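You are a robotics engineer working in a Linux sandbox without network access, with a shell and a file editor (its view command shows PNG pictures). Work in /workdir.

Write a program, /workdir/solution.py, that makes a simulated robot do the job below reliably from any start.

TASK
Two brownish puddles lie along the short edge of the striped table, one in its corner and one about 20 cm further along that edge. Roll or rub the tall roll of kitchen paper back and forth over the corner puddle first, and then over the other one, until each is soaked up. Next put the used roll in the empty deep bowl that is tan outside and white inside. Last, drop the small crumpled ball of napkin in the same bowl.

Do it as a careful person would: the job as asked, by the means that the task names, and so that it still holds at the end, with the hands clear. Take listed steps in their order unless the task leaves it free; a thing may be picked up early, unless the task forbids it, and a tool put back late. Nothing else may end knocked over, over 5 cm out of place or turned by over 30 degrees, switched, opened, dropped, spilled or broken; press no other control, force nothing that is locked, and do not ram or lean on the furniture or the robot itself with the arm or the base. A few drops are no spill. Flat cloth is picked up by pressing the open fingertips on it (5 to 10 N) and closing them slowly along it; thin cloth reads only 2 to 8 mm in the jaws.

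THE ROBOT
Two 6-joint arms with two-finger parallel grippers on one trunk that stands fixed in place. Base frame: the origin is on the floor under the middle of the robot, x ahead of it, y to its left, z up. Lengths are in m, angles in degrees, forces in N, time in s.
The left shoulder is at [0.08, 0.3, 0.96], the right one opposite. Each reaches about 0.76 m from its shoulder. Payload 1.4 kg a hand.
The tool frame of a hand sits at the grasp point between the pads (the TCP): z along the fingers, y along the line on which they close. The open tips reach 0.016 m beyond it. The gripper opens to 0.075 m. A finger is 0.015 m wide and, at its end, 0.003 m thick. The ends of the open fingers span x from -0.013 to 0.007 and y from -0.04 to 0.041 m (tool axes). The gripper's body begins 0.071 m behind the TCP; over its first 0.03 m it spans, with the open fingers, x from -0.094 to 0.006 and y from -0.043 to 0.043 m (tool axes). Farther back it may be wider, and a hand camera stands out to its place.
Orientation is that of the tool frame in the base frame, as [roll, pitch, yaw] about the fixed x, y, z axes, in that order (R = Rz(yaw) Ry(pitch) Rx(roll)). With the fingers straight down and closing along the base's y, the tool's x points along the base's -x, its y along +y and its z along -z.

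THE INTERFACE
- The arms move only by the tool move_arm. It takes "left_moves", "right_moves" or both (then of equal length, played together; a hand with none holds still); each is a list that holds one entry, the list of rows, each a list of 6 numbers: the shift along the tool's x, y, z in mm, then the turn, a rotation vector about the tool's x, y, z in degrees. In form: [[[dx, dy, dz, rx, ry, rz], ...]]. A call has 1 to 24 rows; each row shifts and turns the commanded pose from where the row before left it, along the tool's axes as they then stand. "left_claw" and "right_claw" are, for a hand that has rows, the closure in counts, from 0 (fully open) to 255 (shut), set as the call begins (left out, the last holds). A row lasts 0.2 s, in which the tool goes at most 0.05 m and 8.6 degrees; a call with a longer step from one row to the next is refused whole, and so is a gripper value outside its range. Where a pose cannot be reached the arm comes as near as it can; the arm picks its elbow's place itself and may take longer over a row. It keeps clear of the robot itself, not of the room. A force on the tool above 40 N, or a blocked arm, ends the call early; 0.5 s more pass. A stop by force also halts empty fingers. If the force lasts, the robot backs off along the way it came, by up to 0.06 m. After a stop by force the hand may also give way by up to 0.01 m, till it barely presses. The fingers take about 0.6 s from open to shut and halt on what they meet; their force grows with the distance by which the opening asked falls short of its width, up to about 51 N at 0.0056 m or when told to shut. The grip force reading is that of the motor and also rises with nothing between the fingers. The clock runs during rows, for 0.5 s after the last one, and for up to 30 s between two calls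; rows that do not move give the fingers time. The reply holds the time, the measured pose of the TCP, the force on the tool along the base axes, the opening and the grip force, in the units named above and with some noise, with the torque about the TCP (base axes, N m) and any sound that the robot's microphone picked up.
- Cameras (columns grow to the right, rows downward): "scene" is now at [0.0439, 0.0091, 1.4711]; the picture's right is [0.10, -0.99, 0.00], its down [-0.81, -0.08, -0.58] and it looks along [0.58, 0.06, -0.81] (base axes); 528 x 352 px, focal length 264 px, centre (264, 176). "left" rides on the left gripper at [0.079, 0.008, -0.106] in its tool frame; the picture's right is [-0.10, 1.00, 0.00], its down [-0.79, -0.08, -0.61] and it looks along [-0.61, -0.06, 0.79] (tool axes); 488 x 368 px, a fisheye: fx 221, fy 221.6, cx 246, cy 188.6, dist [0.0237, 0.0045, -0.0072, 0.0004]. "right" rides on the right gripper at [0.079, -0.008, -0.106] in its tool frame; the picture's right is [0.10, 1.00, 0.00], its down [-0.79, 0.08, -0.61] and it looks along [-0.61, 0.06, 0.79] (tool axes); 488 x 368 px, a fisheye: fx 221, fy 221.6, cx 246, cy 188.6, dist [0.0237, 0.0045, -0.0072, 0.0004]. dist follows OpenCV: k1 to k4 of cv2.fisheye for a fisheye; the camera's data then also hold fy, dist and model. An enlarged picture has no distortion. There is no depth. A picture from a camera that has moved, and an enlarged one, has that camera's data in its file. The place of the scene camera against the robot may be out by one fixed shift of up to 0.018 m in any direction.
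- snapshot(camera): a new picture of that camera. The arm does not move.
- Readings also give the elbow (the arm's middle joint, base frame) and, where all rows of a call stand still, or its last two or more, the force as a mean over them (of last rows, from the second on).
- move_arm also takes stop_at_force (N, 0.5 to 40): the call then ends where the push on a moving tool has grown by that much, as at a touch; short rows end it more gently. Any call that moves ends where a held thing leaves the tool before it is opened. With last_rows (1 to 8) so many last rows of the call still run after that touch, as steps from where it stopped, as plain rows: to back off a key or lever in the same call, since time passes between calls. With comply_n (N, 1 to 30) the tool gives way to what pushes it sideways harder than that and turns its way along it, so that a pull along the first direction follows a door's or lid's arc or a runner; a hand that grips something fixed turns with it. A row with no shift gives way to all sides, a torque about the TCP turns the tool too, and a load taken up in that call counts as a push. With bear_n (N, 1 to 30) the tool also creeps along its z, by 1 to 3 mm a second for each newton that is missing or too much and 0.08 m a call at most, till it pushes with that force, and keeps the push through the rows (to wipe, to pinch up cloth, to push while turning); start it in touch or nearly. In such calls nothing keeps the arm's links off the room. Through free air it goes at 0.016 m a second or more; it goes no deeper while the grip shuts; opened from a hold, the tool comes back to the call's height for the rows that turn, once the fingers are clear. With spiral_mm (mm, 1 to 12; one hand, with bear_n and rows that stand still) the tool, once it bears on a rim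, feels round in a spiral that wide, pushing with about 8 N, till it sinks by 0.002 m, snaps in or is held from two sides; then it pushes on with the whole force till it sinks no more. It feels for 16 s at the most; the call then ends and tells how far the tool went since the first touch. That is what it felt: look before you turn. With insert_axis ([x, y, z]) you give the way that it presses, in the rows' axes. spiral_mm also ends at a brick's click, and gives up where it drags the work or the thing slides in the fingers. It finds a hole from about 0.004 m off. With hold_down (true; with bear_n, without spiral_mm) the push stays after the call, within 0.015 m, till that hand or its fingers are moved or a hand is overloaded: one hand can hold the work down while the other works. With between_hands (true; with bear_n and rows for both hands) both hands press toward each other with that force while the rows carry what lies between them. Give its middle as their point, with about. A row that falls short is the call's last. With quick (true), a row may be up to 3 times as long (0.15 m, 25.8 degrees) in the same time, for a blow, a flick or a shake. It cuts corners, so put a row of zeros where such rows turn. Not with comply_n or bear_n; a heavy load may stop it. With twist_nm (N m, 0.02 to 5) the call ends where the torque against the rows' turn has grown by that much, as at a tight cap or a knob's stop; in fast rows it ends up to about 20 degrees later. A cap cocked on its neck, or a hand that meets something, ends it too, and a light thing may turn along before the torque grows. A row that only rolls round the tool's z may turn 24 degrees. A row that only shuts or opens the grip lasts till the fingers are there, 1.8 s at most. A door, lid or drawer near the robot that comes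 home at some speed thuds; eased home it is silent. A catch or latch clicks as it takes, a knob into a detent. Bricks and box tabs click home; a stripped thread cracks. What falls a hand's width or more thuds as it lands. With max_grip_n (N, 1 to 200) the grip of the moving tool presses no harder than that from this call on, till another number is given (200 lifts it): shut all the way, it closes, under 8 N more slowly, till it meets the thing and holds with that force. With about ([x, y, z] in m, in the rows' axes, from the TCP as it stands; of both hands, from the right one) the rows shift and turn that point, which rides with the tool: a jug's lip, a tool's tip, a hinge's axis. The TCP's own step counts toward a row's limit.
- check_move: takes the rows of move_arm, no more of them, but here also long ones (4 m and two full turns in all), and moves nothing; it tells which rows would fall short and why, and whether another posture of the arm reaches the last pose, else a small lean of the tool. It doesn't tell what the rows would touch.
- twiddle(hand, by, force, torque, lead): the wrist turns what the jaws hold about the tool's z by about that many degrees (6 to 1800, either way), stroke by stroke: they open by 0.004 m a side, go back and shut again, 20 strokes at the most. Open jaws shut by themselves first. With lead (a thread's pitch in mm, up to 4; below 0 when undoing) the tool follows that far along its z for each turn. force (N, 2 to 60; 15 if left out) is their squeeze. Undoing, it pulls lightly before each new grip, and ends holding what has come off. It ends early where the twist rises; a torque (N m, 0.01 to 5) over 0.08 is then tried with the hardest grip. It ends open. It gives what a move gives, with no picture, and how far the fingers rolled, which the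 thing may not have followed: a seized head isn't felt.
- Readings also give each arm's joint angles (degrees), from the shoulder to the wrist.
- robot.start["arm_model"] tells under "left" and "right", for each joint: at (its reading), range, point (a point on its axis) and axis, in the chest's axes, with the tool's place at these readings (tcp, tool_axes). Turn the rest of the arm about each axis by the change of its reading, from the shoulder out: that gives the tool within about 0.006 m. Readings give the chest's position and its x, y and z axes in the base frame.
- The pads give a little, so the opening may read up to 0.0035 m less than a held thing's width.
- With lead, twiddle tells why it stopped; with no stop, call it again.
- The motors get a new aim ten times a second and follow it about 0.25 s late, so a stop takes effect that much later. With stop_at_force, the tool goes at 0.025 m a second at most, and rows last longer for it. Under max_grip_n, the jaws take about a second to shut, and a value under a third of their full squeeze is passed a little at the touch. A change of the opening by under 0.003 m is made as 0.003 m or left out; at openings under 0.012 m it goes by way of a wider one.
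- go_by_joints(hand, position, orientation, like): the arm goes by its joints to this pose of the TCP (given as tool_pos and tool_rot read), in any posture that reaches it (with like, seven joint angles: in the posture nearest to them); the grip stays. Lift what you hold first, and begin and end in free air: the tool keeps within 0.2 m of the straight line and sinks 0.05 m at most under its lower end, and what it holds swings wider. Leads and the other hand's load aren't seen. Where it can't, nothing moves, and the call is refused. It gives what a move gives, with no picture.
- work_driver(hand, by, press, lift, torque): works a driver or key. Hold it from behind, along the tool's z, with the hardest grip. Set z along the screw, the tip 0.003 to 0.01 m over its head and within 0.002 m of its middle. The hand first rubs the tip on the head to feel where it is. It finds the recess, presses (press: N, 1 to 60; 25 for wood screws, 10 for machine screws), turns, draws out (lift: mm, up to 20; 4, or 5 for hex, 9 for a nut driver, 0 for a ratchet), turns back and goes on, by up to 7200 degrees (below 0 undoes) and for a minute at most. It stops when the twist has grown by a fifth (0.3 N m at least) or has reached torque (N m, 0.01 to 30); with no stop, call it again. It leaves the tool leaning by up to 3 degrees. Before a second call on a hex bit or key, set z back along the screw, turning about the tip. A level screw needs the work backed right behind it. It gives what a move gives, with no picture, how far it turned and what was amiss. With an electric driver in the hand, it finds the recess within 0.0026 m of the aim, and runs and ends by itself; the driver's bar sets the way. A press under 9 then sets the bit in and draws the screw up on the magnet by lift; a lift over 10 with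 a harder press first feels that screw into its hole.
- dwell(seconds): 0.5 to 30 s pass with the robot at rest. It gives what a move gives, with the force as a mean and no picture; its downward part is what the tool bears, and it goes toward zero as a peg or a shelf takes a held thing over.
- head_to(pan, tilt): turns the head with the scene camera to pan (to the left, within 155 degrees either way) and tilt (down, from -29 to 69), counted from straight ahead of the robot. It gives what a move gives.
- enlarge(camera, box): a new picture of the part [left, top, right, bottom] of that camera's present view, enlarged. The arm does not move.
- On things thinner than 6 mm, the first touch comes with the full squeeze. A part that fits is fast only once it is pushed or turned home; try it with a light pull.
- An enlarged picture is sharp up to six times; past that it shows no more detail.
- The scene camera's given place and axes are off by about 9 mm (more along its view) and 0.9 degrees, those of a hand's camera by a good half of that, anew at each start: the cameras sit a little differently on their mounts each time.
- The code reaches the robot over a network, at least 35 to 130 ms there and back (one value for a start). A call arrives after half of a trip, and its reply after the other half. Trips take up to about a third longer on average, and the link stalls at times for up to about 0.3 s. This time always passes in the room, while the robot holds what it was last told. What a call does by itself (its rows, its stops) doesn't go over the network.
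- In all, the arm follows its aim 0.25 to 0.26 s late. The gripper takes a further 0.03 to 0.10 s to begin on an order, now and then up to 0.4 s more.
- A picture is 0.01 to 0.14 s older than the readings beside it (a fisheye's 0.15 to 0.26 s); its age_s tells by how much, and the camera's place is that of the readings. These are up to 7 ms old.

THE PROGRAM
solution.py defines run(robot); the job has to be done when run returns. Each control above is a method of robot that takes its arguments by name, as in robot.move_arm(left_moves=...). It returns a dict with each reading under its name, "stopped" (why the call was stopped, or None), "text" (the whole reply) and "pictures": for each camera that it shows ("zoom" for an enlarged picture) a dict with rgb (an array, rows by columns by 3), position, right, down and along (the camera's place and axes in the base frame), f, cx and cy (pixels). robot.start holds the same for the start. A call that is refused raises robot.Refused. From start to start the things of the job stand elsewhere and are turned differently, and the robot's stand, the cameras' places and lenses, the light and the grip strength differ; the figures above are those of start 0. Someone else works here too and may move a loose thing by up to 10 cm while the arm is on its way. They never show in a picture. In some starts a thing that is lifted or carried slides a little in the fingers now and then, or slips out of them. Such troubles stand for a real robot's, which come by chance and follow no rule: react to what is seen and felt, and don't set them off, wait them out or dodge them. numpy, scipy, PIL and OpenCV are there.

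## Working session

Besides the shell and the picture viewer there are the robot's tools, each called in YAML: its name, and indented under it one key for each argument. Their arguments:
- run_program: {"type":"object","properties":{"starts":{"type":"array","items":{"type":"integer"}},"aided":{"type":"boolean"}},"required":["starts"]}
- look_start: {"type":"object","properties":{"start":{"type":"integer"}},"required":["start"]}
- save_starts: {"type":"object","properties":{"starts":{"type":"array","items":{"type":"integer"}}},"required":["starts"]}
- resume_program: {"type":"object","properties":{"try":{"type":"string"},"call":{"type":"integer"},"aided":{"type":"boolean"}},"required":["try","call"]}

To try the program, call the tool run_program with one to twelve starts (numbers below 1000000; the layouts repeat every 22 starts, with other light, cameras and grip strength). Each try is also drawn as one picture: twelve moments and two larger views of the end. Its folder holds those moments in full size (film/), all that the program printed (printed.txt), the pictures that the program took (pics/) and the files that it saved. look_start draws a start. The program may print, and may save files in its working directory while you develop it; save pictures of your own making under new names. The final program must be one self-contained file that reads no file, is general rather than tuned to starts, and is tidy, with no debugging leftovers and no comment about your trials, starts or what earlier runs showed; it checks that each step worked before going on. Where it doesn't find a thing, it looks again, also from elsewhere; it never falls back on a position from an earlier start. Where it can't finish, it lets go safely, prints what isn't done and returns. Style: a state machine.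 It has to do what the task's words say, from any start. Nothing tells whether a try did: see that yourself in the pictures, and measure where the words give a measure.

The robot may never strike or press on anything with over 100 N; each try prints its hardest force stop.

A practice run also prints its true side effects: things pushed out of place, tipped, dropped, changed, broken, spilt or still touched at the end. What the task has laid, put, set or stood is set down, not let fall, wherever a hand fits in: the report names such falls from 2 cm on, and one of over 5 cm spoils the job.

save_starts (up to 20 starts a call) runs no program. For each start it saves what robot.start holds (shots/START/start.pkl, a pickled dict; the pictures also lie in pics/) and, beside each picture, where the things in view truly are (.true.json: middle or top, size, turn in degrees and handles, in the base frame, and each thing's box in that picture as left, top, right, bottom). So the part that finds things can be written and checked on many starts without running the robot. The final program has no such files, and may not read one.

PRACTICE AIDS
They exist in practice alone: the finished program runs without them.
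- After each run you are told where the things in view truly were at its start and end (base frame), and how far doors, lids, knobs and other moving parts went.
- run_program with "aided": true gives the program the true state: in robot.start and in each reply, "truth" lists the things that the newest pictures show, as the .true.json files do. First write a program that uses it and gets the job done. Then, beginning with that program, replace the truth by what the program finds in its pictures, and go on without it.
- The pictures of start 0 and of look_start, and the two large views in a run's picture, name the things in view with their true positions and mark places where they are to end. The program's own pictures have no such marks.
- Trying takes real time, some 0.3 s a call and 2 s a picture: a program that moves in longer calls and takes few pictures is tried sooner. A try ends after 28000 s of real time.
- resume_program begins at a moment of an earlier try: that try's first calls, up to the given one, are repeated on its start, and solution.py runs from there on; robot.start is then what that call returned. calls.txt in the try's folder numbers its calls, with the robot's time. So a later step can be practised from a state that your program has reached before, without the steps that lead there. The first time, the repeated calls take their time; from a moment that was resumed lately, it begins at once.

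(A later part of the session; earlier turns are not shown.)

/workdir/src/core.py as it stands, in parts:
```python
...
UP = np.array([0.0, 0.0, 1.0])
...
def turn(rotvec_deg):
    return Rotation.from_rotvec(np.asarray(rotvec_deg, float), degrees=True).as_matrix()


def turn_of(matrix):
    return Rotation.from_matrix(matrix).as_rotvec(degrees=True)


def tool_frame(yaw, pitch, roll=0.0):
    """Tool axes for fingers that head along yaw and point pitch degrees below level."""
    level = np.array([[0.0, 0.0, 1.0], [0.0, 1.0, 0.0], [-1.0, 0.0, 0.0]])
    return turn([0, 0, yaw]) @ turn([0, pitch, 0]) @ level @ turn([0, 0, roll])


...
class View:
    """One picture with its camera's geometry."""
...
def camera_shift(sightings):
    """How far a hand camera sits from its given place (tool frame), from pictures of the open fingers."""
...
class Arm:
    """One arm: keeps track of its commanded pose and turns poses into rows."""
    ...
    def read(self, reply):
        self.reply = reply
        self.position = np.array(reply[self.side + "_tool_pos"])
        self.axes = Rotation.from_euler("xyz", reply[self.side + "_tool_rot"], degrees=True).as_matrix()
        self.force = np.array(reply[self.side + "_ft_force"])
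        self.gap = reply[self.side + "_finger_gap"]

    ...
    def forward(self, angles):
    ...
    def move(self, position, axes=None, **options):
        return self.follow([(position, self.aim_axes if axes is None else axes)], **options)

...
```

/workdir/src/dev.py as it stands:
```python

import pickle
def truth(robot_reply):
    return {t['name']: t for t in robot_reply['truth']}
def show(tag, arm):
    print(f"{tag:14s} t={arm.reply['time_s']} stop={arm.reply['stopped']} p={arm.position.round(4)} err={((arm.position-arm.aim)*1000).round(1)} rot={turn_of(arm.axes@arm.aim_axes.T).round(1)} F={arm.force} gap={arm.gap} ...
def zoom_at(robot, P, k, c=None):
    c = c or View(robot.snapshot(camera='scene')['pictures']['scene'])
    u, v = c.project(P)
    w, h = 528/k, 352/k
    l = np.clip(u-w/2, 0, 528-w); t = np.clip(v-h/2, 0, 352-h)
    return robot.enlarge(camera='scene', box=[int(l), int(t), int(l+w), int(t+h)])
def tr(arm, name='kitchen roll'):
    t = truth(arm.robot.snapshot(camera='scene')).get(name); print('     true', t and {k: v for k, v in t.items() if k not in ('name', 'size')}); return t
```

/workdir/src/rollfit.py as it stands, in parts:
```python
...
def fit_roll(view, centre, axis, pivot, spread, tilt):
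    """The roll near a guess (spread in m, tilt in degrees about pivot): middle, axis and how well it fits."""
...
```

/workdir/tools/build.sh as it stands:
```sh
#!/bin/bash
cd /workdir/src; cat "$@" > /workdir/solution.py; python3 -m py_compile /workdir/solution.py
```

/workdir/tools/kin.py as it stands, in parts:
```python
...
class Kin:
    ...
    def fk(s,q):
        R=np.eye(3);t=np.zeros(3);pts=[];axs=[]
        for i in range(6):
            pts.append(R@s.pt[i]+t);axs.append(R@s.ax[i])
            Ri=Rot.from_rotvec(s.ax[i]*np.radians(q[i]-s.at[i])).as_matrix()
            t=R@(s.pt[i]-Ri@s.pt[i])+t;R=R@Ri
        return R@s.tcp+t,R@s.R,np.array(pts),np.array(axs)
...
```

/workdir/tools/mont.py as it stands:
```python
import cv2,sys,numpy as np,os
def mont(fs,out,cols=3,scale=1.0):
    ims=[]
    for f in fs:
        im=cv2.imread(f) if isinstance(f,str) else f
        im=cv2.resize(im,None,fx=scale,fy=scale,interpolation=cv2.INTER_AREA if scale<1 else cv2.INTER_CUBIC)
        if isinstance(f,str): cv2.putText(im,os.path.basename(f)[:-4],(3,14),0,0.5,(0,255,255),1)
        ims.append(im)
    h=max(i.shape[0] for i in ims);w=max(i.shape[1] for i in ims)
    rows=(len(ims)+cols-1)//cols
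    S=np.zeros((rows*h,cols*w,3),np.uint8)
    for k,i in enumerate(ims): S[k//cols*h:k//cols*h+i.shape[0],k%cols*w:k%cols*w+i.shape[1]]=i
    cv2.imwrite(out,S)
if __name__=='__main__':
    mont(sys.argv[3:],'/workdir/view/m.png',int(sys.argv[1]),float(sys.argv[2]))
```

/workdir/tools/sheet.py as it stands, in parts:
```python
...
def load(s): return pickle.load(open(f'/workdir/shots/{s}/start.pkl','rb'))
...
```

```bash
cd /workdir; cat > tools/t5.py <<'E'
import pickle,numpy as np,sys
sys.path.insert(0,'tools')
from kin import *
from scipy.optimize import least_squares
np.set_printoptions(precision=2,suppress=True,linewidth=200)
for s in (0,2,6,17,24):
    st,c0,ax0,log=pickle.load(open(f'runs/010_start{s}/data.pkl','rb'))
    K=Kin(st['arm_model']['left'])
    L=[l for l in log[7:] if l[4] is not None]
    Q=np.array([l[0][[0,1,3,4,5,6]] for l in L]);C=np.array([l[4]['centre'] for l in L]);T=np.array([l[4]['tilt'] for l in L])
    P=np.array([l[1] for l in L]);A=np.array([l[2] for l in L])
    F=[K.fk(q) for q in Q]
    print('start',s,len(L),'fk-read mm',(1000*np.abs(np.array([f[0] for f in F])-P).max(0)), 'c0',c0*1000,ax0)
    def res(x,mode):
        d=x[:6];c=x[6:9]/1000;a=ax0+np.r_[0,x[9:11]]/57;a/=np.linalg.norm(a);t=x[11:14]/1000;k=x[14:17];w=x[17:20]
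        out=[]
        for q,cc,tt,f,p,R in zip(Q,C,T,F,P,A):
            dd=d.copy()
            if mode>=2:
                for i,j in enumerate((1,2,3)):
                    lever=np.cross(f[0]-0.1*f[1][:,2]-f[2][j],[0,0,-1])@f[3][j]
                    dd[j]+=k[i]*lever
            p2,R2,_,_=K.fk(q+dd)
            R2=R2@f[1].T@R;p2=p2-f[0]+p
            pr=p2+R2@c+(t if mode>=1 else 0)
            out+=list((pr-cc)*1000)+[np.degrees(np.arccos((R2@a)[2]))-tt]
        return np.r_[out,0.05*x[:6],0.02*(x[6:9]-c0*1000),0.02*x[9:]]
    for mode in (0,1,2):
        r=least_squares(res,np.r_[np.zeros(6),c0*1000,np.zeros(11)],args=(mode,),loss='soft_l1')
        e=r.fun[:4*len(L)].reshape(-1,4)
        print('  mode',mode,'d',r.x[:6],'c',r.x[6:9],'a',r.x[9:11],'t',r.x[11:14],'k',r.x[14:17],'rms',np.sqrt((e**2).mean(0)))
E
python3 tools/t5.py
```

```text
start 0 30 fk-read mm [0.53 0.37 0.63] c0 [55.37  0.55 -1.77] [-0.99  0.   -0.14]
  mode 0 d [-0.49 -1.23  0.76 -1.85 -1.77  0.71] c [ 45.68  -2.13 -18.11] a [ 0.64 -1.14] t [0. 0. 0.] k [0. 0. 0.] rms [1.51 4.72 4.46 0.46]
  mode 1 d [-0.11 -0.01 -0.17 -4.06 -1.12  0.55] c [49.13  0.38 -7.9 ] a [0.83 0.71] t [-18.71   3.31   0.85] k [0. 0. 0.] rms [0.41 0.76 0.62 0.26]
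  mode 2 d [-0.11 -0.25 -0.13 -3.94 -1.15  0.47] c [48.96  0.29 -8.12] a [0.87 0.83] t [-18.38   3.24   0.21] k [ 0.34  0.22 -2.31] rms [0.41 0.76 0.59 0.26]
start 2 30 fk-read mm [0.46 0.61 0.87] c0 [63.04 -3.9   3.98] [-0.97  0.01 -0.24]
  mode 0 d [-0.2   1.12  0.14  2.38 -2.88 -1.13] c [ 48.71   9.5  -12.1 ] a [-0.18  9.06] t [0. 0. 0.] k [0. 0. 0.] rms [10.74  5.27 10.92  4.19]
  mode 1 d [-0.18  0.34  1.74  4.11 -7.26 -1.17] c [ 49.41   8.09 -17.87] a [-0.92  6.38] t [20.65  9.36  9.26] k [0. 0. 0.] rms [ 9.2   2.93 10.54  4.02]
  mode 2 d [-0.25  1.44  6.87  2.99 -7.   -0.53] c [ 50.05   7.52 -16.47] a [-1.4   4.55] t [22.64  9.51 19.25] k [ -1.51 -13.02  16.52] rms [ 9.24  3.05 10.43  4.01]
start 6 30 fk-read mm [0.25 0.67 0.79] c0 [94.84  3.22 17.  ] [-0.99  0.   -0.13]
  mode 0 d [ 0.01 -0.92  0.92 -1.67 -0.52  0.08] c [ 94.91  -0.56 -17.03] a [-0.63 -6.96] t [0. 0. 0.] k [0. 0. 0.] rms [1.09 2.66 2.65 0.41]
  mode 1 d [ 0.18 -0.21  0.4  -2.84  0.59  0.95] c [ 96.06   3.48 -12.63] a [-1.25 -5.97] t [-10.85  -1.77   0.31] k [0. 0. 0.] rms [0.42 0.85 0.77 0.32]
  mode 2 d [ 0.17 -0.9   0.75 -2.9   0.52  1.03] c [ 95.96   3.77 -12.81] a [-1.41 -5.69] t [-10.24  -1.85  -0.81] k [ 0.99 -0.2  -1.5 ] rms [0.4  0.87 0.71 0.3 ]
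start 17 30 fk-read mm [0.43 0.61 0.85] c0 [65.55 -1.48 14.4 ] [-0.93 -0.   -0.37]
  mode 0 d [ 0.93  1.1  -0.32  4.26  2.82 -2.04] c [66.06 -8.22 48.84] a [7.5  4.89] t [0. 0. 0.] k [0. 0. 0.] rms [3.74 7.8  7.15 2.33]
  mode 1 d [ 0.34 -0.87 -0.86  8.14  0.08 -0.43] c [61.76 -6.25 30.3 ] a [5.21 3.83] t [ 29.61   0.57 -18.16] k [0. 0. 0.] rms [2.73 1.73 4.6  2.42]
  mode 2 d [ 0.41  0.12 -2.71  8.28  0.41 -0.79] c [62.6  -7.39 31.46] a [5.82 3.33] t [ 28.79   0.51 -14.92] k [-1.25  3.61  4.1 ] rms [2.6  1.7  4.66 2.41]
start 24 30 fk-read mm [0.46 0.48 0.94] c0 [50.74 -1.1  11.9 ] [-0.89  0.   -0.46]
  mode 0 d [-0.08  1.03 -0.09  2.28 -0.77 -2.08] c [ 89.58   3.14 -21.21] a [ 1.2  26.68] t [0. 0. 0.] k [0. 0. 0.] rms [10.85  5.28  6.12  4.39]
  mode 1 d [ 0.18  0.22  0.49  4.96 -3.6  -1.85] c [ 87.12   2.37 -27.7 ] a [ 0.32 24.53] t [20.2   6.03  0.77] k [0. 0. 0.] rms [9.63 3.09 5.13 4.29]
  mode 2 d [ 0.11  0.25  2.97  4.91 -3.61 -1.44] c [ 86.93   3.12 -27.99] a [-0.04 24.11] t [21.62  5.48  4.58] k [-0.01 -4.89 -1.85] rms [9.74 3.16 5.08 4.3 ]
```

```bash
cd /workdir; for s in 2 6 17 24; do echo == $s; head -c 1500 runs/010_start$s/printed.txt; sed -n 1,32p runs/010_start$s/calls.txt | cut -c1-170; done 2>&1 | head -120
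```

```text
== 2
['left hand out of reach, approached as far as the arm can: row 7 (row 7: the arm is stretched; short by 0.003 m and 0.0 degrees)'] None
[] stopped in row 4 (left hand): the force on the tool passed its limit at 40 N (the readings are from after the stop); the commanded pose is now the measured one
shut           t=20.5 stop=stopped in row 4 (left hand): the force on the tool passed its limit at 40 N (the readings are from after the stop); the commanded pose is now the measured one p=[0.7667 0.1167 1.0648] err=[0. 0. 0.] rot=[0. 0. 0.] F=[-28.6   8.   -0.9] gap=0.0493 gf=46.8 
['left hand out of reach, approached as far as the arm can: row 1 (row 1: the arm is stretched; short by 0.016 m and 0.0 degrees)'] stopped in row 1 (left hand): the force on the tool passed its limit at 40 N (the readings are from after the stop); the commanded pose is now the measured one
['left hand out of reach, approached as far as the arm can: row 1 (row 1: the arm is stretched; short by 0.009 m and 0.0 degrees)'] stopped in row 1 (left hand): the force on the tool passed its limit at 40 N (the readings are from after the stop); the commanded pose is now the measured one
[] stopped in row 1 (left hand): the force on the tool passed its limit at 40 N (the readings are from after the stop); the commanded pose is now the measured one
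1 1.6 s move_arm
2 2.8 s head_to
3 5.4 s move_arm
4 6.1 s move_arm
5 6.9 s move_arm
6 7.6 s move_arm
7 8.4 s move_arm
8 8.4 s snapshot
9 10.0 s move_arm
10 10.8 s move_arm
11 11.5 s move_arm
12 11.6 s snapshot
13 13.2 s move_arm
14 13.9 s move_arm
15 14.7 s move_arm
16 14.7 s snapshot
17 16.1 s move_arm
18 16.8 s move_arm
19 18.8 s move_arm
20 20.5 s move_arm
21 20.5 s snapshot
22 21.1 s move_arm
23 22.0 s move_arm
24 22.8 s move_arm
25 23.6 s move_arm
26 24.5 s move_arm
27 25.2 s move_arm
28 27.8 s move_arm
29 28.5 s move_arm
30 29.9 s move_arm
31 30.6 s move_arm
32 32.6 s move_arm
== 6
['left hand out of reach, approached as far as the arm can: row 5 (row 5: the arm is stretched; short by 0.004 m and 0.0 degrees)'] None
shut           t=23.6 stop=None p=[0.7846 0.1266 1.0576] err=[ 3.3 -1.1 61.6] rot=[-2.2 -7.9 -0.1] F=[-1.9  0.1  5. ] gap=0.0473 gf=51.9 
['left hand out of reach, approached as far as the arm can: row 1 (row 1: the arm is stretched; short by 0.016 m and 0.0 degrees)'] None
['left hand out of reach, approached as far as the arm can: row 1 (row 1: the arm is stretched; short by 0.017 m and 0.0 degrees)'] None
['left hand out of reach, approached as far as the arm can: row 1 (row 1: the arm is stretched; short by 0.014 m and 0.0 degrees)'] None
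1 1.8 s move_arm
2 2.9 s head_to
3 5.6 s move_arm
4 6.4 s move_arm
5 7.1 s move_arm
6 7.9 s move_arm
7 8.7 s move_arm
8 8.8 s snapshot
9 10.6 s move_arm
10 11.4 s move_arm
11 12.2 s move_arm
12 13.1 s move_arm
13 13.9 s move_arm
14 13.9 s snapshot
15 15.4 s move_arm
16 16.2 s move_arm
17 17.0 s move_arm
18 17.1 s snapshot
19 18.4 s move_arm
20 19.1 s move_arm
21 19.9 s move_arm
22 21.5 s move_arm
23 23.6 s move_arm
24 23.7 s snapshot
25 24.5 s move_arm
26 25.3 s move_arm
27 26.1 s move_arm
28 26.9 s move_arm
29 27.6 s move_arm
30 28.4 s move_arm
31 31.1 s move_arm
32 31.8 s move_arm
== 17
shut           t=25.1 stop=None p=[ 0.6977 -0.0233  1.0527] err=[-1.6  1.8  4.6] rot=[-0.2 -0.1  0.2] F=[-9.1  5.7  0.3] gap=0.0516 gf=50.6 
['left hand out of reach, approached as far as the arm can: row 1 (row 1: the arm is stretched; short by 0.006 m and 0.0 degrees)'] stopped in row 1 (left hand): the force on the tool passed its limit at 40 N (the readings are from after the stop); the commanded pose is now the measured one
['left hand out of reach, approached as far as the arm can: row 1 (row 1: the arm is stretched; short by 0.009 m and 0.0 degrees)'] stopped in row 1 (left hand): the force on the tool passed its limit at 40 N (the readings are from after the stop); the commanded pose is now the measured one
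1 1.6 s move_arm
2 2.8 s head_to
3 5.8 s move_arm
4 6.6 s move_arm
5 7.3 s move_arm
6 8.1 s move_arm
7 8.9 s move_arm
8 9.0 s snapshot
9 10.7 s move_arm
10 11.4 s move_arm
11 12.2 s move_arm
12 13.0 s move_arm
13 13.8 s move_arm
14 13.8 s snapshot
15 15.3 s move_arm
16 16.1 s move_arm
17 16.8 s move_arm
18 17.6 s move_arm
19 17.7 s snapshot
20 19.3 s move_arm
21 20.1 s move_arm
22 20.9 s move_arm
23 23.1 s move_arm
24 25.1 s move_arm
25 25.2 s snapshot
26 26.0 s move_arm
27 26.8 s move_arm
28 27.7 s move_arm
29 28.5 s move_arm
30 29.3 s move_arm
31 30.1 s move_arm
32 32.7 s move_arm
== 24
shut           t=25.3 stop=None p=[0.7557 0.1244 1.0469] err=[ 0.8 -0.2  7.2] rot=[-0.1 -0.8  0.1] F=[-9.3  1.8  0.5] gap=0.0482 gf=47.3 
[] stopped in row 1 (left hand): the force on the tool passed its limit at 40 N (the readings are from after the stop); the commanded pose is now the measured one
['left hand out of reach, approached as far as the arm can: row 1 (row 1: the arm is stretched; short by 0.006 m and 0.0 degrees)'] stopped in row 1 (left hand): the force on the tool passed its limit at 40 N (the readings are from after the stop); the commanded pose is now the measured one
1 1.6 s move_arm
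2 2.9 s head_to
3 5.6 s move_arm
```

```bash
cd /workdir; python3 - <<'E'
import pickle,numpy as np,sys
sys.path.insert(0,'tools')
from kin import *
np.set_printoptions(precision=3,suppress=True,linewidth=200)
for s in (2,6,17,24):
    st,c,ax,log=pickle.load(open(f'runs/010_start{s}/data.pkl','rb'))
    K=Kin(st['arm_model']['left'])
    print(s)
    for l in log[:7]:
        q=l[0][[0,1,3,4,5,6]];f=K.fk(q)
        print(q,l[1],'aim',l[3],'d=%.4f'%np.linalg.norm(f[2][3]-f[2][1]),'F',l[5],l[4] and (l[4]['centre'],l[4]['tilt']))
for j3 in (2,8,14,20,25,30,35,40,50,60):
    f=K.fk(np.array([0,60,j3,0,90,0.]));print(j3,np.linalg.norm(f[2][3]-f[2][1]).round(4))
E
```

```text
2
[14.9 63.5 24.7 10.5 91.7  1. ] [0.767 0.117 1.065] aim [0.767 0.117 1.065] d=0.5139 F [-28.6   8.   -0.9] ([0.742, 0.13, 0.951], 3)
[14.8 62.7 27.6  8.4 91.7  0.9] [0.768 0.117 1.06 ] aim [0.768 0.117 1.06 ] d=0.5125 F [ 5.1 -0.2  0.3] ([0.745, 0.129, 0.95], 3)
[14.8 63.8 27.9  9.9 91.7  1. ] [0.767 0.117 1.038] aim [0.768 0.117 1.06 ] d=0.5123 F [-8.   2.2 -3.3] ([0.746, 0.129, 0.964], 2)
[14.9 63.2 29.4 11.5 91.8  1. ] [0.762 0.118 1.027] aim [0.762 0.118 1.027] d=0.5114 F [-10.5   2.4  -4.2] ([0.739, 0.131, 0.951], 4)
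[14.8 64.8 27.3 12.8 91.7  1. ] [0.764 0.118 1.019] aim [0.762 0.118 1.027] d=0.5126 F [13.1 -3.8  3.1] ([0.74, 0.131, 0.951], 4)
[14.7 63.9 28.6 13.1 91.7  1. ] [0.761 0.12  1.018] aim [0.761 0.12  1.018] d=0.5119 F [-12.5   3.4  -5.1] ([0.737, 0.131, 0.951], 4)
[14.7 63.9 28.6 13.1 91.7  1. ] [0.761 0.12  1.018] aim [0.761 0.12  1.018] d=0.5119 F [-12.6   3.7  -5.3] ([0.737, 0.131, 0.951], 4)
6
[13.1 71.2 14.5  9.5 89.4  3.5] [0.785 0.127 1.058] aim [0.781 0.128 0.996] d=0.5162 F [-1.9  0.1  5. ] ([0.752, 0.135, 0.95], 2)
[13.1 72.1 15.2 12.8 89.4  3.5] [0.781 0.127 1.028] aim [0.781 0.127 1.028] d=0.5162 F [-2.7  1.   2.9] ([0.748, 0.136, 0.951], 3)
[13.1 72.1 15.1 12.9 89.4  3.5] [0.781 0.127 1.028] aim [0.781 0.127 1.028] d=0.5162 F [-2.2  0.1  2.4] ([0.748, 0.136, 0.951], 3)
[13.1 71.9 14.8 14.2 89.4  3.5] [0.779 0.128 1.028] aim [0.779 0.128 1.028] d=0.5162 F [-1.3  1.   2.7] ([0.745, 0.137, 0.951], 4)
[13.1 71.9 14.7 14.2 89.4  3.5] [0.779 0.128 1.028] aim [0.779 0.128 1.028] d=0.5162 F [-1.8  1.5  2.3] ([0.745, 0.137, 0.951], 4)
[13.1 71.8 14.9 14.2 89.4  3.5] [0.779 0.128 1.028] aim [0.779 0.128 1.028] d=0.5162 F [-2.7  0.   1.6] ([0.744, 0.137, 0.951], 4)
[13.1 71.8 14.9 14.2 89.4  3.5] [0.779 0.128 1.028] aim [0.779 0.128 1.028] d=0.5162 F [-1.7  1.2  0.9] ([0.744, 0.137, 0.951], 4)
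17
[28.  56.3 38.7  6.7 93.7 -3.7] [ 0.698 -0.023  1.053] aim [ 0.699 -0.025  1.048] d=0.5041 F [-9.1  5.7  0.3] ([0.716, -0.018, 0.95], 1)
[28.  58.5 29.9 12.5 93.7 -3.7] [ 0.698 -0.023  1.076] aim [ 0.699 -0.025  1.068] d=0.5111 F [-13.    7.5  -4.1] ([0.71, -0.015, 0.951], 3)
[28.  58.4 30.6 12.8 93.7 -3.7] [ 0.697 -0.023  1.071] aim [ 0.699 -0.025  1.068] d=0.5107 F [-14.3   8.3  -4.3] ([0.708, -0.014, 0.951], 3)
[28.  59.5 28.1 14.2 93.7 -3.7] [ 0.698 -0.024  1.073] aim [ 0.698 -0.024  1.073] d=0.5122 F [-14.5   6.9  -3.1] ([0.705, -0.013, 0.951], 4)
[27.9 59.6 29.7 14.4 93.7 -3.7] [ 0.698 -0.022  1.057] aim [ 0.698 -0.024  1.073] d=0.5113 F [-21.8  12.7  -9.1] ([0.705, -0.013, 0.951], 4)
[27.7 59.2 30.8 12.5 93.6 -3.7] [ 0.7   -0.021  1.06 ] aim [ 0.7   -0.021  1.06 ] d=0.5105 F [-9.   4.5 -2.9] ([0.708, -0.014, 0.951], 3)
[27.8 60.7 29.6 14.4 93.7 -3.7] [ 0.7   -0.022  1.045] aim [ 0.7   -0.021  1.06 ] d=0.5113 F [13.8 -7.   4.8] ([0.709, -0.014, 0.951], 4)
24
[13.6 56.4 40.5  4.3 88.6  3.5] [0.756 0.124 1.047] aim [0.755 0.125 1.04 ] d=0.5023 F [-9.3  1.8  0.5] ([0.739, 0.131, 0.95], 1)
[13.6 57.6 34.4 10.  88.6  3.5] [0.754 0.125 1.06 ] aim [0.755 0.125 1.06 ] d=0.5079 F [-15.3   3.5  -4.6] ([0.73, 0.133, 0.95], 3)
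[13.6 57.6 34.3 10.4 88.6  3.5] [0.753 0.125 1.059] aim [0.755 0.125 1.06 ] d=0.5080 F [-13.7   3.1  -4.2] ([0.732, 0.133, 0.961], 2)
[13.6 58.7 28.1 14.5 88.6  3.4] [0.752 0.126 1.08 ] aim [0.752 0.126 1.08 ] d=0.5122 F [-11.    2.6  -2.6] ([0.718, 0.136, 0.951], 5)
[13.6 60.2 28.5 16.5 88.6  3.4] [0.751 0.125 1.051] aim [0.752 0.126 1.08 ] d=0.5120 F [13.4 -4.5  2.4] ([0.72, 0.136, 0.951], 5)
[13.7 58.7 28.4 16.3 88.8  3.3] [0.749 0.126 1.071] aim [0.749 0.126 1.071] d=0.5121 F [ 5.1 -0.7 -0.9] ([0.714, 0.138, 0.954], 6)
[13.7 60.3 27.2 18.5 88.7  3.3] [0.749 0.126 1.052] aim [0.749 0.126 1.071] d=0.5127 F [14.4 -3.6  2.1] ([0.713, 0.138, 0.952], 7)
2 0.5136
8 0.5156
14 0.5163
20 0.5155
25 0.5138
30 0.5111
35 0.5074
40 0.5028
50 0.4907
60 0.4748
```

```bash
cd /workdir; cat > tools/t6.py <<'E'
import pickle,numpy as np,sys
sys.path.insert(0,'tools')
from kin import *
from scipy.optimize import least_squares
np.set_printoptions(precision=1,suppress=True,linewidth=200)
for s in (2,17,24):
    st,c0,ax0,log=pickle.load(open(f'runs/010_start{s}/data.pkl','rb'))
    K=Kin(st['arm_model']['left'])
    L=[l for l in log if l[4] is not None]
    Q=np.array([l[0][[0,1,3,4,5,6]] for l in L]);C=np.array([l[4]['centre'] for l in L]);T=np.array([l[4]['tilt'] for l in L])
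    def inhand(d):
        t=K.fk(K.at)[0]-K.fk(K.at+d)[0]
        return np.array([ (lambda f:f[1].T@(c-f[0]-t))(K.fk(q+d)) for q,c in zip(Q,C)])*1000
    r=least_squares(lambda d:np.r_[np.diff(inhand(d)[7:],axis=0).ravel(),0.3*d],np.zeros(6),loss='cauchy')
    print(s,r.x);print(inhand(r.x).T.round(0).astype(int));print(T)
E
python3 tools/t6.py; cat runs/010_start24/calls.txt | sed -n 24,34p
```

```text
2 [ 0.1  0.  -0.4  5.7 -0.3 -1.4]
[[ 95  90  56  60  53  53  53 -18  41  43  43  43  43  42  43  48  48  49  47  49  51  49  48  50  50  48  50  50  51  49  49  51  50  50  50  51  51]
 [  2   0   1   2   2   0   0   3   3   0   0   1   1   1   1   1  -1  -1   1  -2   1   0  -1   2   2   2   0   0   1   0   1   1   0   0  -1   1   2]
 [-17 -15 -19 -17 -19 -18 -18  -7  -7  -9 -10  -9  -9  -9 -14 -20 -20 -20 -20 -25 -24 -25 -25 -25 -24 -25 -25 -25 -25 -25 -26 -28 -28 -28 -31 -31 -31]]
[ 3  3  2  4  4  4  4  2  8 17 31 18 21 41  5  8 34 21 13  9 34 21 32 37 58  3 19 45 31  5 23 26 18 35 25 20 33]
17 [ 0.6 -0.2  0.1  7.   0.1  4.2]
[[65 89 83 86 71 74 58 58 57 58 57 61 58 58 57 61 65 65 65 65 65 66 65 67 68 68 67 67 66 66 67 67 68 69 66 70 68]
 [ 4  4  4  3  2  1  2  0  3  0 -2  1 -1 -1 -1  1 -2 -1 -2 -2  0  1 -3 -1  2  2 -1 -1 -1 -1 -1 -1 -1  0 -1  0  1]
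 [26 25 23 20 19 20 19 28 29 29 29 29 27 28 27 29 27 27 26 26 27 27 26 31 36 33 35 35 35 34 34 34 33 38 37 38 38]]
[ 1  3  3  4  4  3  4  8 11 18 28 21 17 44  5  6 29 17  9  4 29 15 22 27 45 16  9 33 16  9 23 12 17 19 36  5 23]
24 [ 0.2 -0.2 -0.2  5.6  0.1 -0.9]
[[ 78  93  81 115  87 104  89  49  75  78  81  84  83  83  84  86  86  87  86  88  88  88  88  89  89  87  89  87  88  88  88  88  88  88  87  88  87]
 [  2   2   2   3   2   4   3   2   3   1   0   2   1   1   2   1   1   1   1  -1   2   1  -1   1   2   2   0   1   1   2   1   1   0   1   0   1   2]
 [ -7  -9  -9 -15 -13 -15 -16  -3  -6 -12 -18 -21 -21 -21 -28 -28 -28 -27 -31 -31 -31 -33 -34 -34 -32 -34 -34 -34 -34 -35 -34 -34 -35 -33 -34 -34 -34]]
[ 1  3  2  5  5  6  7  3  7 18 35 26 22 49  6 13 38 26 19 12 38 26 35 41 63  2 24 50 35 10 26 29 21 39 25 21 34]
24 25.3 s move_arm
25 25.4 s snapshot
26 26.3 s move_arm
27 27.1 s move_arm
28 28.8 s move_arm
29 29.6 s move_arm
30 31.0 s move_arm
31 31.8 s move_arm
32 34.4 s move_arm
33 35.3 s move_arm
34 36.8 s move_arm
```

```bash
cd /workdir; cat > src/exp5.py <<'E'
def run(robot):
    import time
    arm = Arm(robot, 'left')
    arm.move([0.36, 0.3, 1.05], tool_frame(0, 55))
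    h = 25; u = turn([0, 0, h])[:, 0]; o = np.array([0.06, 0.3, 1.04])
    def line(tag):
        q = np.array(arm.reply['left_joint angles'])
        print(f"{tag:10s} t={arm.reply['time_s']:.1f} q={q[[1,3,4]]} r={(arm.position-o)@u:.4f} z={arm.position[2]:.4f} ez={1000*(arm.position-arm.aim)[2]:.1f} F={arm.force} {(arm.reply['stopped'] or '')[:60]}")
    R = tool_frame(h, -10)
    for r in (0.66, 0.72, 0.74, 0.75, 0.76, 0.765, 0.77, 0.775):
        arm.move(o+u*r, R, step=0.01 if r > 0.7 else 0.035); line(f'r={r}')
        for k in range(3):
            arm.read(robot.dwell(seconds=0.5)); line('  dwell')
        arm.move(o+u*r-0.015*UP, R, step=0.005); line('  down')
        arm.read(robot.dwell(seconds=0.5)); line('  dwell')
        arm.move(o+u*r, R, step=0.005); line('  up')
E
tools/build.sh core.py rollfit.py dev.py exp5.py
```

```text
(no output)
```

run_program:
  starts: [24]
  aided: true

```text
start 24: the program ran to its end; ended at 69 s after 57 calls; force stops 3, the hardest at 40 N; side effects: none; picture: runs/011_start24/film.png
truly, at the start (base frame, m): kitchen roll middle [0.733, 0.137, 0.949], turned 65.0 degrees; enamel bowl middle [0.54, -0.18, 0.915], turned -90.0 degrees; crumpled napkin middle [0.639, 0.122, 0.87], turned -43.0 degrees; dough crate middle [0.625, -0.445, 0.896], turned -86.0 degrees; dough crate lid middle [0.625, -0.445, 0.945], turned -86.0 degrees; striped cloth middle [0.628, -0.44, 0.946], its own corners [[0.397, -0.287, 0.933], [0.433, -0.62, 0.925], [0.843, -0.589, 0.928], [0.814, -0.273, 0.908]], 92% lying open
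truly, at the end (base frame, m): kitchen roll middle [0.733, 0.137, 0.949], turned 65.0 degrees; enamel bowl middle [0.54, -0.18, 0.915], turned -90.0 degrees; crumpled napkin middle [0.639, 0.122, 0.87], turned -43.0 degrees; dough crate middle [0.625, -0.445, 0.896], turned -86.0 degrees; dough crate lid middle [0.625, -0.445, 0.945], turned -86.0 degrees; striped cloth middle [0.628, -0.44, 0.946], its own corners [[0.397, -0.287, 0.933], [0.433, -0.62, 0.925], [0.843, -0.589, 0.928], [0.814, -0.273, 0.908]], 92% lying open
8.5 -3.5 -0.6] 
r=0.765    t=45.2 q=[ 68.4  37.8 -27.2] r=0.7617 z=1.0491 ez=9.1 F=[-3.5 -1.8 -0.9] 
  dwell    t=46.4 q=[ 68.5  37.7 -27.1] r=0.7619 z=1.0489 ez=8.9 F=[-11.9  -4.8   0.2] 
  dwell    t=47.5 q=[ 68.5  37.7 -27.1] r=0.7620 z=1.0490 ez=9.0 F=[-10.9  -5.2  -0.4] 
  dwell    t=48.6 q=[ 68.5  37.6 -27.1] r=0.7620 z=1.0490 ez=9.0 F=[-10.8  -5.3  -0.2] 
  down     t=49.9 q=[ 69.6  38.5 -28.4] r=0.7634 z=1.0321 ez=7.1 F=[-4.1 -2.5  2.6] 
  dwell    t=51.0 q=[ 69.6  38.5 -28.4] r=0.7634 z=1.0324 ez=7.4 F=[3.  1.  1.7] 
  up       t=52.2 q=[ 69.1  36.7 -26.4] r=0.7630 z=1.0467 ez=6.7 F=[-8.  -4.2 -0.5] 
r=0.77     t=53.0 q=[ 72.2  29.6 -23.6] r=0.7677 z=1.0559 ez=15.9 F=[-15.2  -7.3   0.4] 
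  dwell    t=54.2 q=[ 72.1  29.6 -23. ] r=0.7675 z=1.0544 ez=14.4 F=[-13.9  -5.9  -0.3] 
  dwell    t=55.3 q=[ 72.1  29.5 -23. ] r=0.7676 z=1.0545 ez=14.5 F=[-11.6  -5.9   0.3] 
  dwell    t=56.4 q=[ 72.1  29.5 -23. ] r=0.7676 z=1.0545 ez=14.5 F=[-12.9  -5.5  -0.3] 
  down     t=57.6 q=[ 74.8  31.1 -24.7] r=0.7710 z=1.0138 ez=-11.2 F=[12.6  5.6 -0.9] 
  dwell    t=58.8 q=[ 74.7  31.6 -24.8] r=0.7708 z=1.0098 ez=-15.2 F=[11.9  5.8 -1.8] 
  up       t=60.0 q=[ 72.6  30.1 -23.1] r=0.7683 z=1.0439 ez=3.9 F=[-2.9 -1.7 -0.6] 
[] stopped in row 1 (left hand): the force on the tool passed its limit at 40 N (the readings are from after the stop); the commanded pose is now the measured one
r=0.775    t=61.0 q=[ 76.5  28.8 -18.9] r=0.7714 z=0.9868 ez=0.0 F=[-0.7 -1.2 -3.6] stopped in row 1 (left hand): the force on the tool passed i
  dwell    t=62.1 q=[ 75.6  28.9 -20.3] r=0.7712 z=1.0025 ez=15.7 F=[-9.5 -4.4 -2.3] 
  dwell    t=63.3 q=[ 75.6  28.9 -20.3] r=0.7712 z=1.0027 ez=15.9 F=[-8.9 -5.1 -3.4] 
  dwell    t=64.4 q=[ 75.6  28.9 -20.3] r=0.7712 z=1.0028 ez=16.0 F=[-9.4 -4.2 -2.6] 
[] stopped in row 5 (left hand): the force on the tool passed its limit at 40 N (the readings are from after the stop); the commanded pose is now the measured one
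  down     t=65.9 q=[ 75.5  30.1 -22. ] r=0.7713 z=1.0010 ez=0.0 F=[13.7  5.5 -1.6] stopped in row 5 (left hand): the force on the tool passed i
  dwell    t=67.0 q=[ 76.3  29.5 -21.2] r=0.7719 z=0.9919 ez=-9.1 F=[12.8  5.8 -2.5] 
[] stopped in row 6 (left hand): the force on the tool passed its limit at 40 N (the readings are from after the stop); the commanded pose is now the measured one
  up       t=68.9 q=[ 75.6  29.6 -20.7] r=0.7713 z=0.9986 ez=0.0 F=[ 4.6  1.5 -1.4] stopped in row 6 (left hand): the force on the tool passed i
```

```bash
cd /workdir; head -35 runs/011_start24/printed.txt | cut -c1-110
```

```text
r=0.66     t=4.6 q=[ 40.1  91.7 -51.9] r=0.6571 z=1.0420 ez=2.0 F=[-7.9 -3.5  0.6] 
  dwell    t=5.8 q=[ 40.1  91.7 -51.9] r=0.6571 z=1.0421 ez=2.1 F=[-5.1 -1.6  1.6] 
  dwell    t=6.9 q=[ 40.1  91.7 -51.9] r=0.6571 z=1.0421 ez=2.1 F=[-4.2 -2.2  0.4] 
  dwell    t=8.0 q=[ 40.1  91.7 -51.9] r=0.6571 z=1.0422 ez=2.2 F=[-4.8 -2.4  0.1] 
  down     t=9.4 q=[ 41.7  91.5 -53.6] r=0.6597 z=1.0330 ez=8.0 F=[-1.3 -0.6  2.2] 
  dwell    t=10.6 q=[ 41.8  91.5 -53.6] r=0.6598 z=1.0319 ez=6.9 F=[-0.8 -1.3  1.7] 
  up       t=11.8 q=[ 41.7  90.9 -51.8] r=0.6607 z=1.0308 ez=-9.2 F=[-1.5 -0.9 -2.1] 
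r=0.72     t=13.6 q=[ 52.9  67.5 -41.3] r=0.7167 z=1.0487 ez=8.7 F=[-10.4  -5.8  -0.7] 
  dwell    t=14.8 q=[ 52.9  67.5 -41.4] r=0.7167 z=1.0490 ez=9.0 F=[-6.8 -2.5 -0.4] 
  dwell    t=15.9 q=[ 52.9  67.5 -41.4] r=0.7167 z=1.0490 ez=9.0 F=[-6.5 -3.4 -0.1] 
  dwell    t=17.0 q=[ 52.9  67.5 -41.3] r=0.7167 z=1.0490 ez=9.0 F=[-6.8 -4.7  0.9] 
  down     t=18.2 q=[ 54.6  67.3 -42.3] r=0.7190 z=1.0346 ez=9.6 F=[-5.  -2.3  1.6] 
  dwell    t=19.4 q=[ 54.6  67.3 -42.3] r=0.7189 z=1.0347 ez=9.7 F=[-2.4 -1.8  2.2] 
  up       t=20.6 q=[ 54.4  66.9 -40.9] r=0.7193 z=1.0344 ez=-5.6 F=[-6.2 -3.6 -2.7] 
r=0.74     t=21.6 q=[ 58.8  56.  -36. ] r=0.7378 z=1.0519 ez=11.9 F=[-9.1 -3.7  0. ] 
  dwell    t=22.8 q=[ 58.8  56.  -36. ] r=0.7377 z=1.0520 ez=12.0 F=[-7.5 -3.4 -0.8] 
  dwell    t=23.9 q=[ 58.8  55.9 -36. ] r=0.7378 z=1.0520 ez=12.0 F=[-7.5 -3.2  0.2] 
  dwell    t=25.0 q=[ 58.8  55.9 -36. ] r=0.7378 z=1.0520 ez=12.0 F=[-7.6 -3.9  1.3] 
  down     t=26.2 q=[ 59.9  56.6 -37.5] r=0.7387 z=1.0389 ez=13.9 F=[5.5 2.4 1.3] 
  dwell    t=27.4 q=[ 59.9  56.7 -37.4] r=0.7387 z=1.0380 ez=13.0 F=[-0.2 -0.4  2.2] 
  up       t=28.6 q=[ 59.7  56.6 -36.1] r=0.7388 z=1.0354 ez=-4.6 F=[-1.9 -1.5 -0.4] 
r=0.75     t=29.6 q=[ 61.7  50.4 -33.4] r=0.7464 z=1.0528 ez=12.8 F=[-10.7  -4.1   0.6] 
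  dwell    t=30.8 q=[ 61.7  50.4 -33.4] r=0.7464 z=1.0529 ez=12.9 F=[-7.9 -4.2  0.3] 
  dwell    t=31.9 q=[ 61.7  50.4 -33.4] r=0.7464 z=1.0529 ez=12.9 F=[-8.4 -3.5 -0.5] 
  dwell    t=33.0 q=[ 61.7  50.4 -33.4] r=0.7464 z=1.0529 ez=12.9 F=[-8.4 -3.8  0.3] 
  down     t=34.2 q=[ 63.   50.6 -34.5] r=0.7481 z=1.0392 ez=14.2 F=[3.  1.1 1.8] 
  dwell    t=35.4 q=[ 63.   50.6 -34.5] r=0.7481 z=1.0388 ez=13.8 F=[1.4 0.2 1.5] 
  up       t=36.6 q=[ 62.7  49.3 -32.6] r=0.7486 z=1.0456 ez=5.6 F=[2.7 1.1 0. ] 
r=0.76     t=37.5 q=[ 66.3  42.2 -29.3] r=0.7574 z=1.0466 ez=6.6 F=[-15.   -7.2  -1.1] 
  dwell    t=38.6 q=[ 66.3  42.1 -29.1] r=0.7574 z=1.0470 ez=7.0 F=[-12.8  -5.9  -1.3] 
  dwell    t=39.7 q=[ 66.3  42.1 -29.1] r=0.7574 z=1.0471 ez=7.1 F=[-12.2  -5.    0.2] 
  dwell    t=40.8 q=[ 66.3  42.1 -29.1] r=0.7574 z=1.0473 ez=7.3 F=[-11.1  -5.5  -0.6] 
  down     t=42.0 q=[ 67.4  41.9 -30. ] r=0.7591 z=1.0387 ez=13.7 F=[-1.  -0.7  1.9] 
  dwell    t=43.2 q=[ 67.4  41.9 -30. ] r=0.7591 z=1.0386 ez=13.6 F=[1.3 0.4 2.1] 
  up       t=44.4 q=[ 67.   41.4 -28.4] r=0.7585 z=1.0417 ez=1.7 F=[-8.5 -3.5 -0.6] 
```

```bash
cd /workdir; cat tools/t3.py | head -50; cat src/exp1.py | head -60
```

```text
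import sys,time,pickle;sys.path.insert(0,'/workdir/tools')
from mont import mont
exec(open('/workdir/src/core.py').read()+open('/workdir/src/rollfit.py').read())
ims=[]
for s in range(11):
    D=pickle.load(open(f'/workdir/runs/006_start{s}/data.pkl','rb'));st=D['start']
    class R: start=st
    a=Arm(R,'left')
    sg=[(View(st['pictures']['left']),a.position,a.axes)]+[(View(p),q,A) for p,q,A,_ in D['hand']]
    t=time.time();sh=camera_shift(sg);print(s,'shift',(sh*1000).round(1),[(camera_shift([x])*1000).round(1) for x in sg],round(time.time()-t,1))
    c0=np.array(D['truth']['kitchen roll']['centre'])
    for v,q,A in sg[1:]:
        v.origin=v.origin+A@sh
        t=time.time();c,ax,val=fit_roll(v,c0,UP,q,0.012,4)
        g=c+ax*((q[2]-c[2])/ax[2])
        print('    d',((g-c0)*1000).round(1)[:2],'dz',round(1000*(c-c0)[2],1),'tilt',np.degrees(ax[:2]).round(1),round(val,2),round(time.time()-t,1))
    im=v.rgb[:,:,::-1].astype(np.uint8).copy()
    for u in v.project(roll_outline(v.origin,c[None],ax[None])[0][0]): cv2.circle(im,(int(u[0]*16),int(u[1]*16)),16,(0,255,0),-1,cv2.LINE_AA,4)
    ims.append(im[:330,120:380])
mont(ims,'/workdir/view/m.png',6,1)
def run(robot):
    T = truth(robot.start); arm = Arm(robot, 'left'); D = {'truth': T, 'start': {k: v for k, v in robot.start.items()}}
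    roll = np.array(T['kitchen roll']['centre'])
    yaw = arm.heading(roll); u = turn([0, 0, yaw])[:, 0]
    g = np.r_[roll[:2], 1.01]
    pitch = max([p for p in range(-5, 51, 5) if arm.reaches(g, tool_frame(yaw, p))], default=-5)
    arm.move(np.r_[arm.aim[:2], 1.06]); arm.move([0.33, 0.42, 1.08], tool_frame(25, 50))
    robot.head_to(pan=4, tilt=48)
    D['scene'] = robot.snapshot(camera='scene')['pictures']['scene']; c = View(D['scene'])
    D['wide'] = zoom_at(robot, np.array([0.6, 0.03, 0.9]), 1.9, c)['pictures']['zoom']
    for k, name in (('roll', 'kitchen roll'), ('napkin', 'crumpled napkin'), ('bowl', 'enamel bowl')):
        D[k] = zoom_at(robot, np.array(T[name]['centre']), 6 if k == 'napkin' else 4, c)['pictures']['zoom']
    D['puddles'] = zoom_at(robot, np.array(T['enamel bowl']['centre'])+[-.07, .27, -.065], 3, c)['pictures']['zoom']
    D['hand'] = []
    R = tool_frame(yaw, pitch)
    for d in (0.12, 0.065):
        arm.move(g-u*d, R); arm.move(g-u*d, R); show('near', arm)
        r = robot.snapshot(camera='left')
        D['hand'].append((r['pictures']['left'], arm.position, arm.axes, truth(r)))
    D['pitch'] = pitch
    pickle.dump(D, open('data.pkl', 'wb'))
```

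```bash
cd /workdir; cat > tools/t7.py <<'E'
import sys,time,pickle;sys.path.insert(0,'/workdir/tools')
exec(open('/workdir/src/core.py').read()+open('/workdir/src/rollfit.py').read())
np.set_printoptions(precision=1,suppress=True,linewidth=200)
def ik(a,position,axes):
    angles = np.array([0.0, 30.0, 90.0, 0.0, 90.0, 0.0])
    for _ in range(60):
        tcp, tool, pivots, pivot_axes = a.forward(angles)
        error = np.r_[position - tcp, 0.2 * np.radians(turn_of(axes @ tool.T))]
        jacobian = np.vstack([np.cross(pivot_axes, tcp - pivots).T, 0.2 * pivot_axes.T])
        step = jacobian.T @ np.linalg.solve(jacobian @ jacobian.T + 1e-4 * np.eye(6), error)
        step *= min(1.0, 0.4 / np.abs(step).max()); angles=angles+np.degrees(step)
    return angles
for s in range(11):
    D=pickle.load(open(f'/workdir/runs/006_start{s}/data.pkl','rb'));st=D['start']
    class R: start=st
    a=Arm(R,'left')
    sh=camera_shift([(View(st['pictures']['left']),a.position,a.axes)])
    c0=np.array(D['truth']['kitchen roll']['centre'])
    print(s,'pitch',D['pitch'],'home',a.position*1000,'shift',sh*1000)
    for p,q,A,_ in D['hand']:
        v=View(p);v.origin=v.origin+A@sh
        c,ax,val=fit_roll(v,c0,UP,q,0.015,4)
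        J=ik(a,q,A)
        def corr(d):
            d=np.r_[0,0,0,d[0],0,d[1]]
            p1,R1,_,_=a.forward(J+d);p0,R0,_,_=a.forward(J)
            t=a.forward(a.home)[0]-a.forward(a.home+d)[0]
            return p1+R1@R0.T@(c-p0)+t,R1@R0.T@ax
        def res(d):
            cc,aa=corr(d);return np.r_[(cc[2]-0.949)*1000/2,np.degrees(aa[:2])/1.5]
        d=least_squares(res,[0,0]).x;cc,aa=corr(d)
        top=cc+aa*0.06
        print('    raw',(c-c0)*1000,'d46',d,'left',(cc-c0)*1000,'at grip',(top-c0-UP*0.06)*1000,np.degrees(aa[:2]),round(val,2))
E
python3 tools/t7.py
```

```text
0 pitch 40 home [393.8 299.9 890.9] shift [-2.9 -2.8  3.7]
    raw [  9.5  -1.4 -28.8] d46 [-4.7  1.4] left [ 7.2 -1.2 -1. ] at grip [ 3.6 -0.9 -1.1] [-3.4  0.3] 0.32
    raw [  9.   -1.4 -22.7] d46 [-4.6  1. ] left [ 6.5 -2.1 -0.4] at grip [ 5.4 -2.  -0.4] [-1.   0.1] 0.34
1 pitch 25 home [393.  299.6 886.5] shift [ 3.3  1.  -5.9]
    raw [ 12.2  -0.6 -26.8] d46 [-3.9 -2.7] left [ 6.7 -5.1 -0.8] at grip [ 3.8 -4.3 -0.9] [-2.8  0.8] 0.31
    raw [ 11.   -0.8 -21.8] d46 [-3.8 -3.3] left [ 6.1 -4.1 -0.3] at grip [ 5.2 -3.8 -0.3] [-0.9  0.3] 0.26
2 pitch 25 home [398.1 297.5 884.9] shift [ 2.7 -0.1 -2.4]
    raw [-3.9 -5.6 34.3] d46 [ 5.2 -1.5] left [ 5.5 -4.6  0.7] at grip [ 8.  -5.3  0.6] [ 2.5 -0.6] 0.32
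    raw [-5.2 -5.5 30.3] d46 [ 5.4 -1.2] left [ 4.5 -3.2  0.6] at grip [ 6.4 -3.7  0.6] [ 1.8 -0.5] 0.32
3 pitch 50 home [396.9 297.8 885.4] shift [-4.3  4.   5.7]
    raw [ 10.2  -7.6 -10. ] d46 [-1.4 -3.8] left [  8.1 -15.2  -2.9] at grip [ -0.6 -12.3  -3.6] [-8.3  2.8] 0.24
    raw [ 1.8 -2.  -2.7] d46 [-0.3 -2.8] left [ 1.5 -4.3 -1.8] at grip [-2.6 -3.  -1.9] [-3.9  1.2] 0.2
4 pitch 50 home [397.1 297.8 885.9] shift [-6.9 -4.6  5.8]
    raw [  3.9  -5.3 -10.5] d46 [-1.8  1.1] left [ 3.6 -5.8 -1.2] at grip [ 0.1 -4.7 -1.3] [-3.3  1. ] 0.29
    raw [ 2.3 -2.  -8.7] d46 [-1.7  1.7] left [ 1.8 -2.9 -1.6] at grip [-2.1 -1.7 -1.8] [-3.7  1.1] 0.25
5 pitch 45 home [ 303.1  300.3 1032. ] shift [0.8 2.4 0.9]
    raw [  7.9  -5.6 -17.8] d46 [-3.   5.6] left [ 8.1 -3.3 -0.8] at grip [ 5.6 -2.5 -0.9] [-2.4  0.7] 0.26
    raw [  6.    0.2 -16.8] d46 [-3.4  5.6] left [ 4.7 -2.2 -1.3] at grip [ 1.4 -1.3 -1.4] [-3.2  0.9] 0.36
6 pitch 20 home [395.7 300.1 888.7] shift [-4.  -3.2  5.4]
    raw [ 13.7  -2.3 -15.6] d46 [-2.2 -2.2] left [ 9.9 -4.4 -0.7] at grip [ 7.1 -3.7 -0.8] [-2.6  0.6] 0.31
    raw [ 10.3  -1.7 -13.4] d46 [-2.3 -2.4] left [ 6.7 -2.9 -0.1] at grip [ 6.3 -2.8 -0.1] [-0.4  0.1] 0.41
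7 pitch 50 home [ 306.5  299.9 1033.5] shift [-5.3 -2.3  6.6]
    raw [14.3 -2.9 12. ] d46 [ 1.8 -0.9] left [14.2 -3.   2.4] at grip [21.5 -4.3  1.9] [ 6.9 -1.3] 0.13
    raw [15.4 -2.5  5.2] d46 [ 0.9 -0.8] left [15.3 -2.4  1.1] at grip [18.  -2.8  1. ] [ 2.5 -0.4] 0.21
8 pitch 50 home [ 305.   300.3 1033. ] shift [-0.7  5.4  0.3]
    raw [  3.   -1.5 -14.7] d46 [-2.8 -3.2] left [ 2.9 -8.2 -0.6] at grip [ 1.1 -7.7 -0.6] [-1.7  0.4] 0.33
    raw [  3.4   0.8 -13.2] d46 [-2.9 -3.3] left [ 4.1 -3.5 -1.3] at grip [ 1.1 -2.8 -1.4] [-2.9  0.6] 0.32
9 pitch 10 home [397.9 299.2 885.2] shift [-8.  -0.9  7.3]
    raw [ 2.2 -5.5 12.5] d46 [ 1.7 -1.6] left [ 6.7 -5.3  0.3] at grip [ 8.1 -5.7  0.3] [ 1.2 -0.4] 0.23
    raw [ 3.2 -4.5  9.8] d46 [ 1.5 -2.5] left [ 7.5 -3.8  0.2] at grip [ 8.4 -4.   0.2] [ 0.8 -0.2] 0.08
10 pitch 5 home [396.6 297.6 884.9] shift [-4.6 -4.   3.9]
    raw [ 8.8 -4.1 -1.3] d46 [-0.2 -2.6] left [ 8.6 -4.1  0.1] at grip [ 8.8 -4.2  0.1] [ 0.2 -0. ] 0.25
    raw [ 8.6 -4.4  3.2] d46 [ 0.3 -3.3] left [10.1 -3.8  1. ] at grip [13.6 -4.6  0.9] [ 3.4 -0.8] 0.15
```

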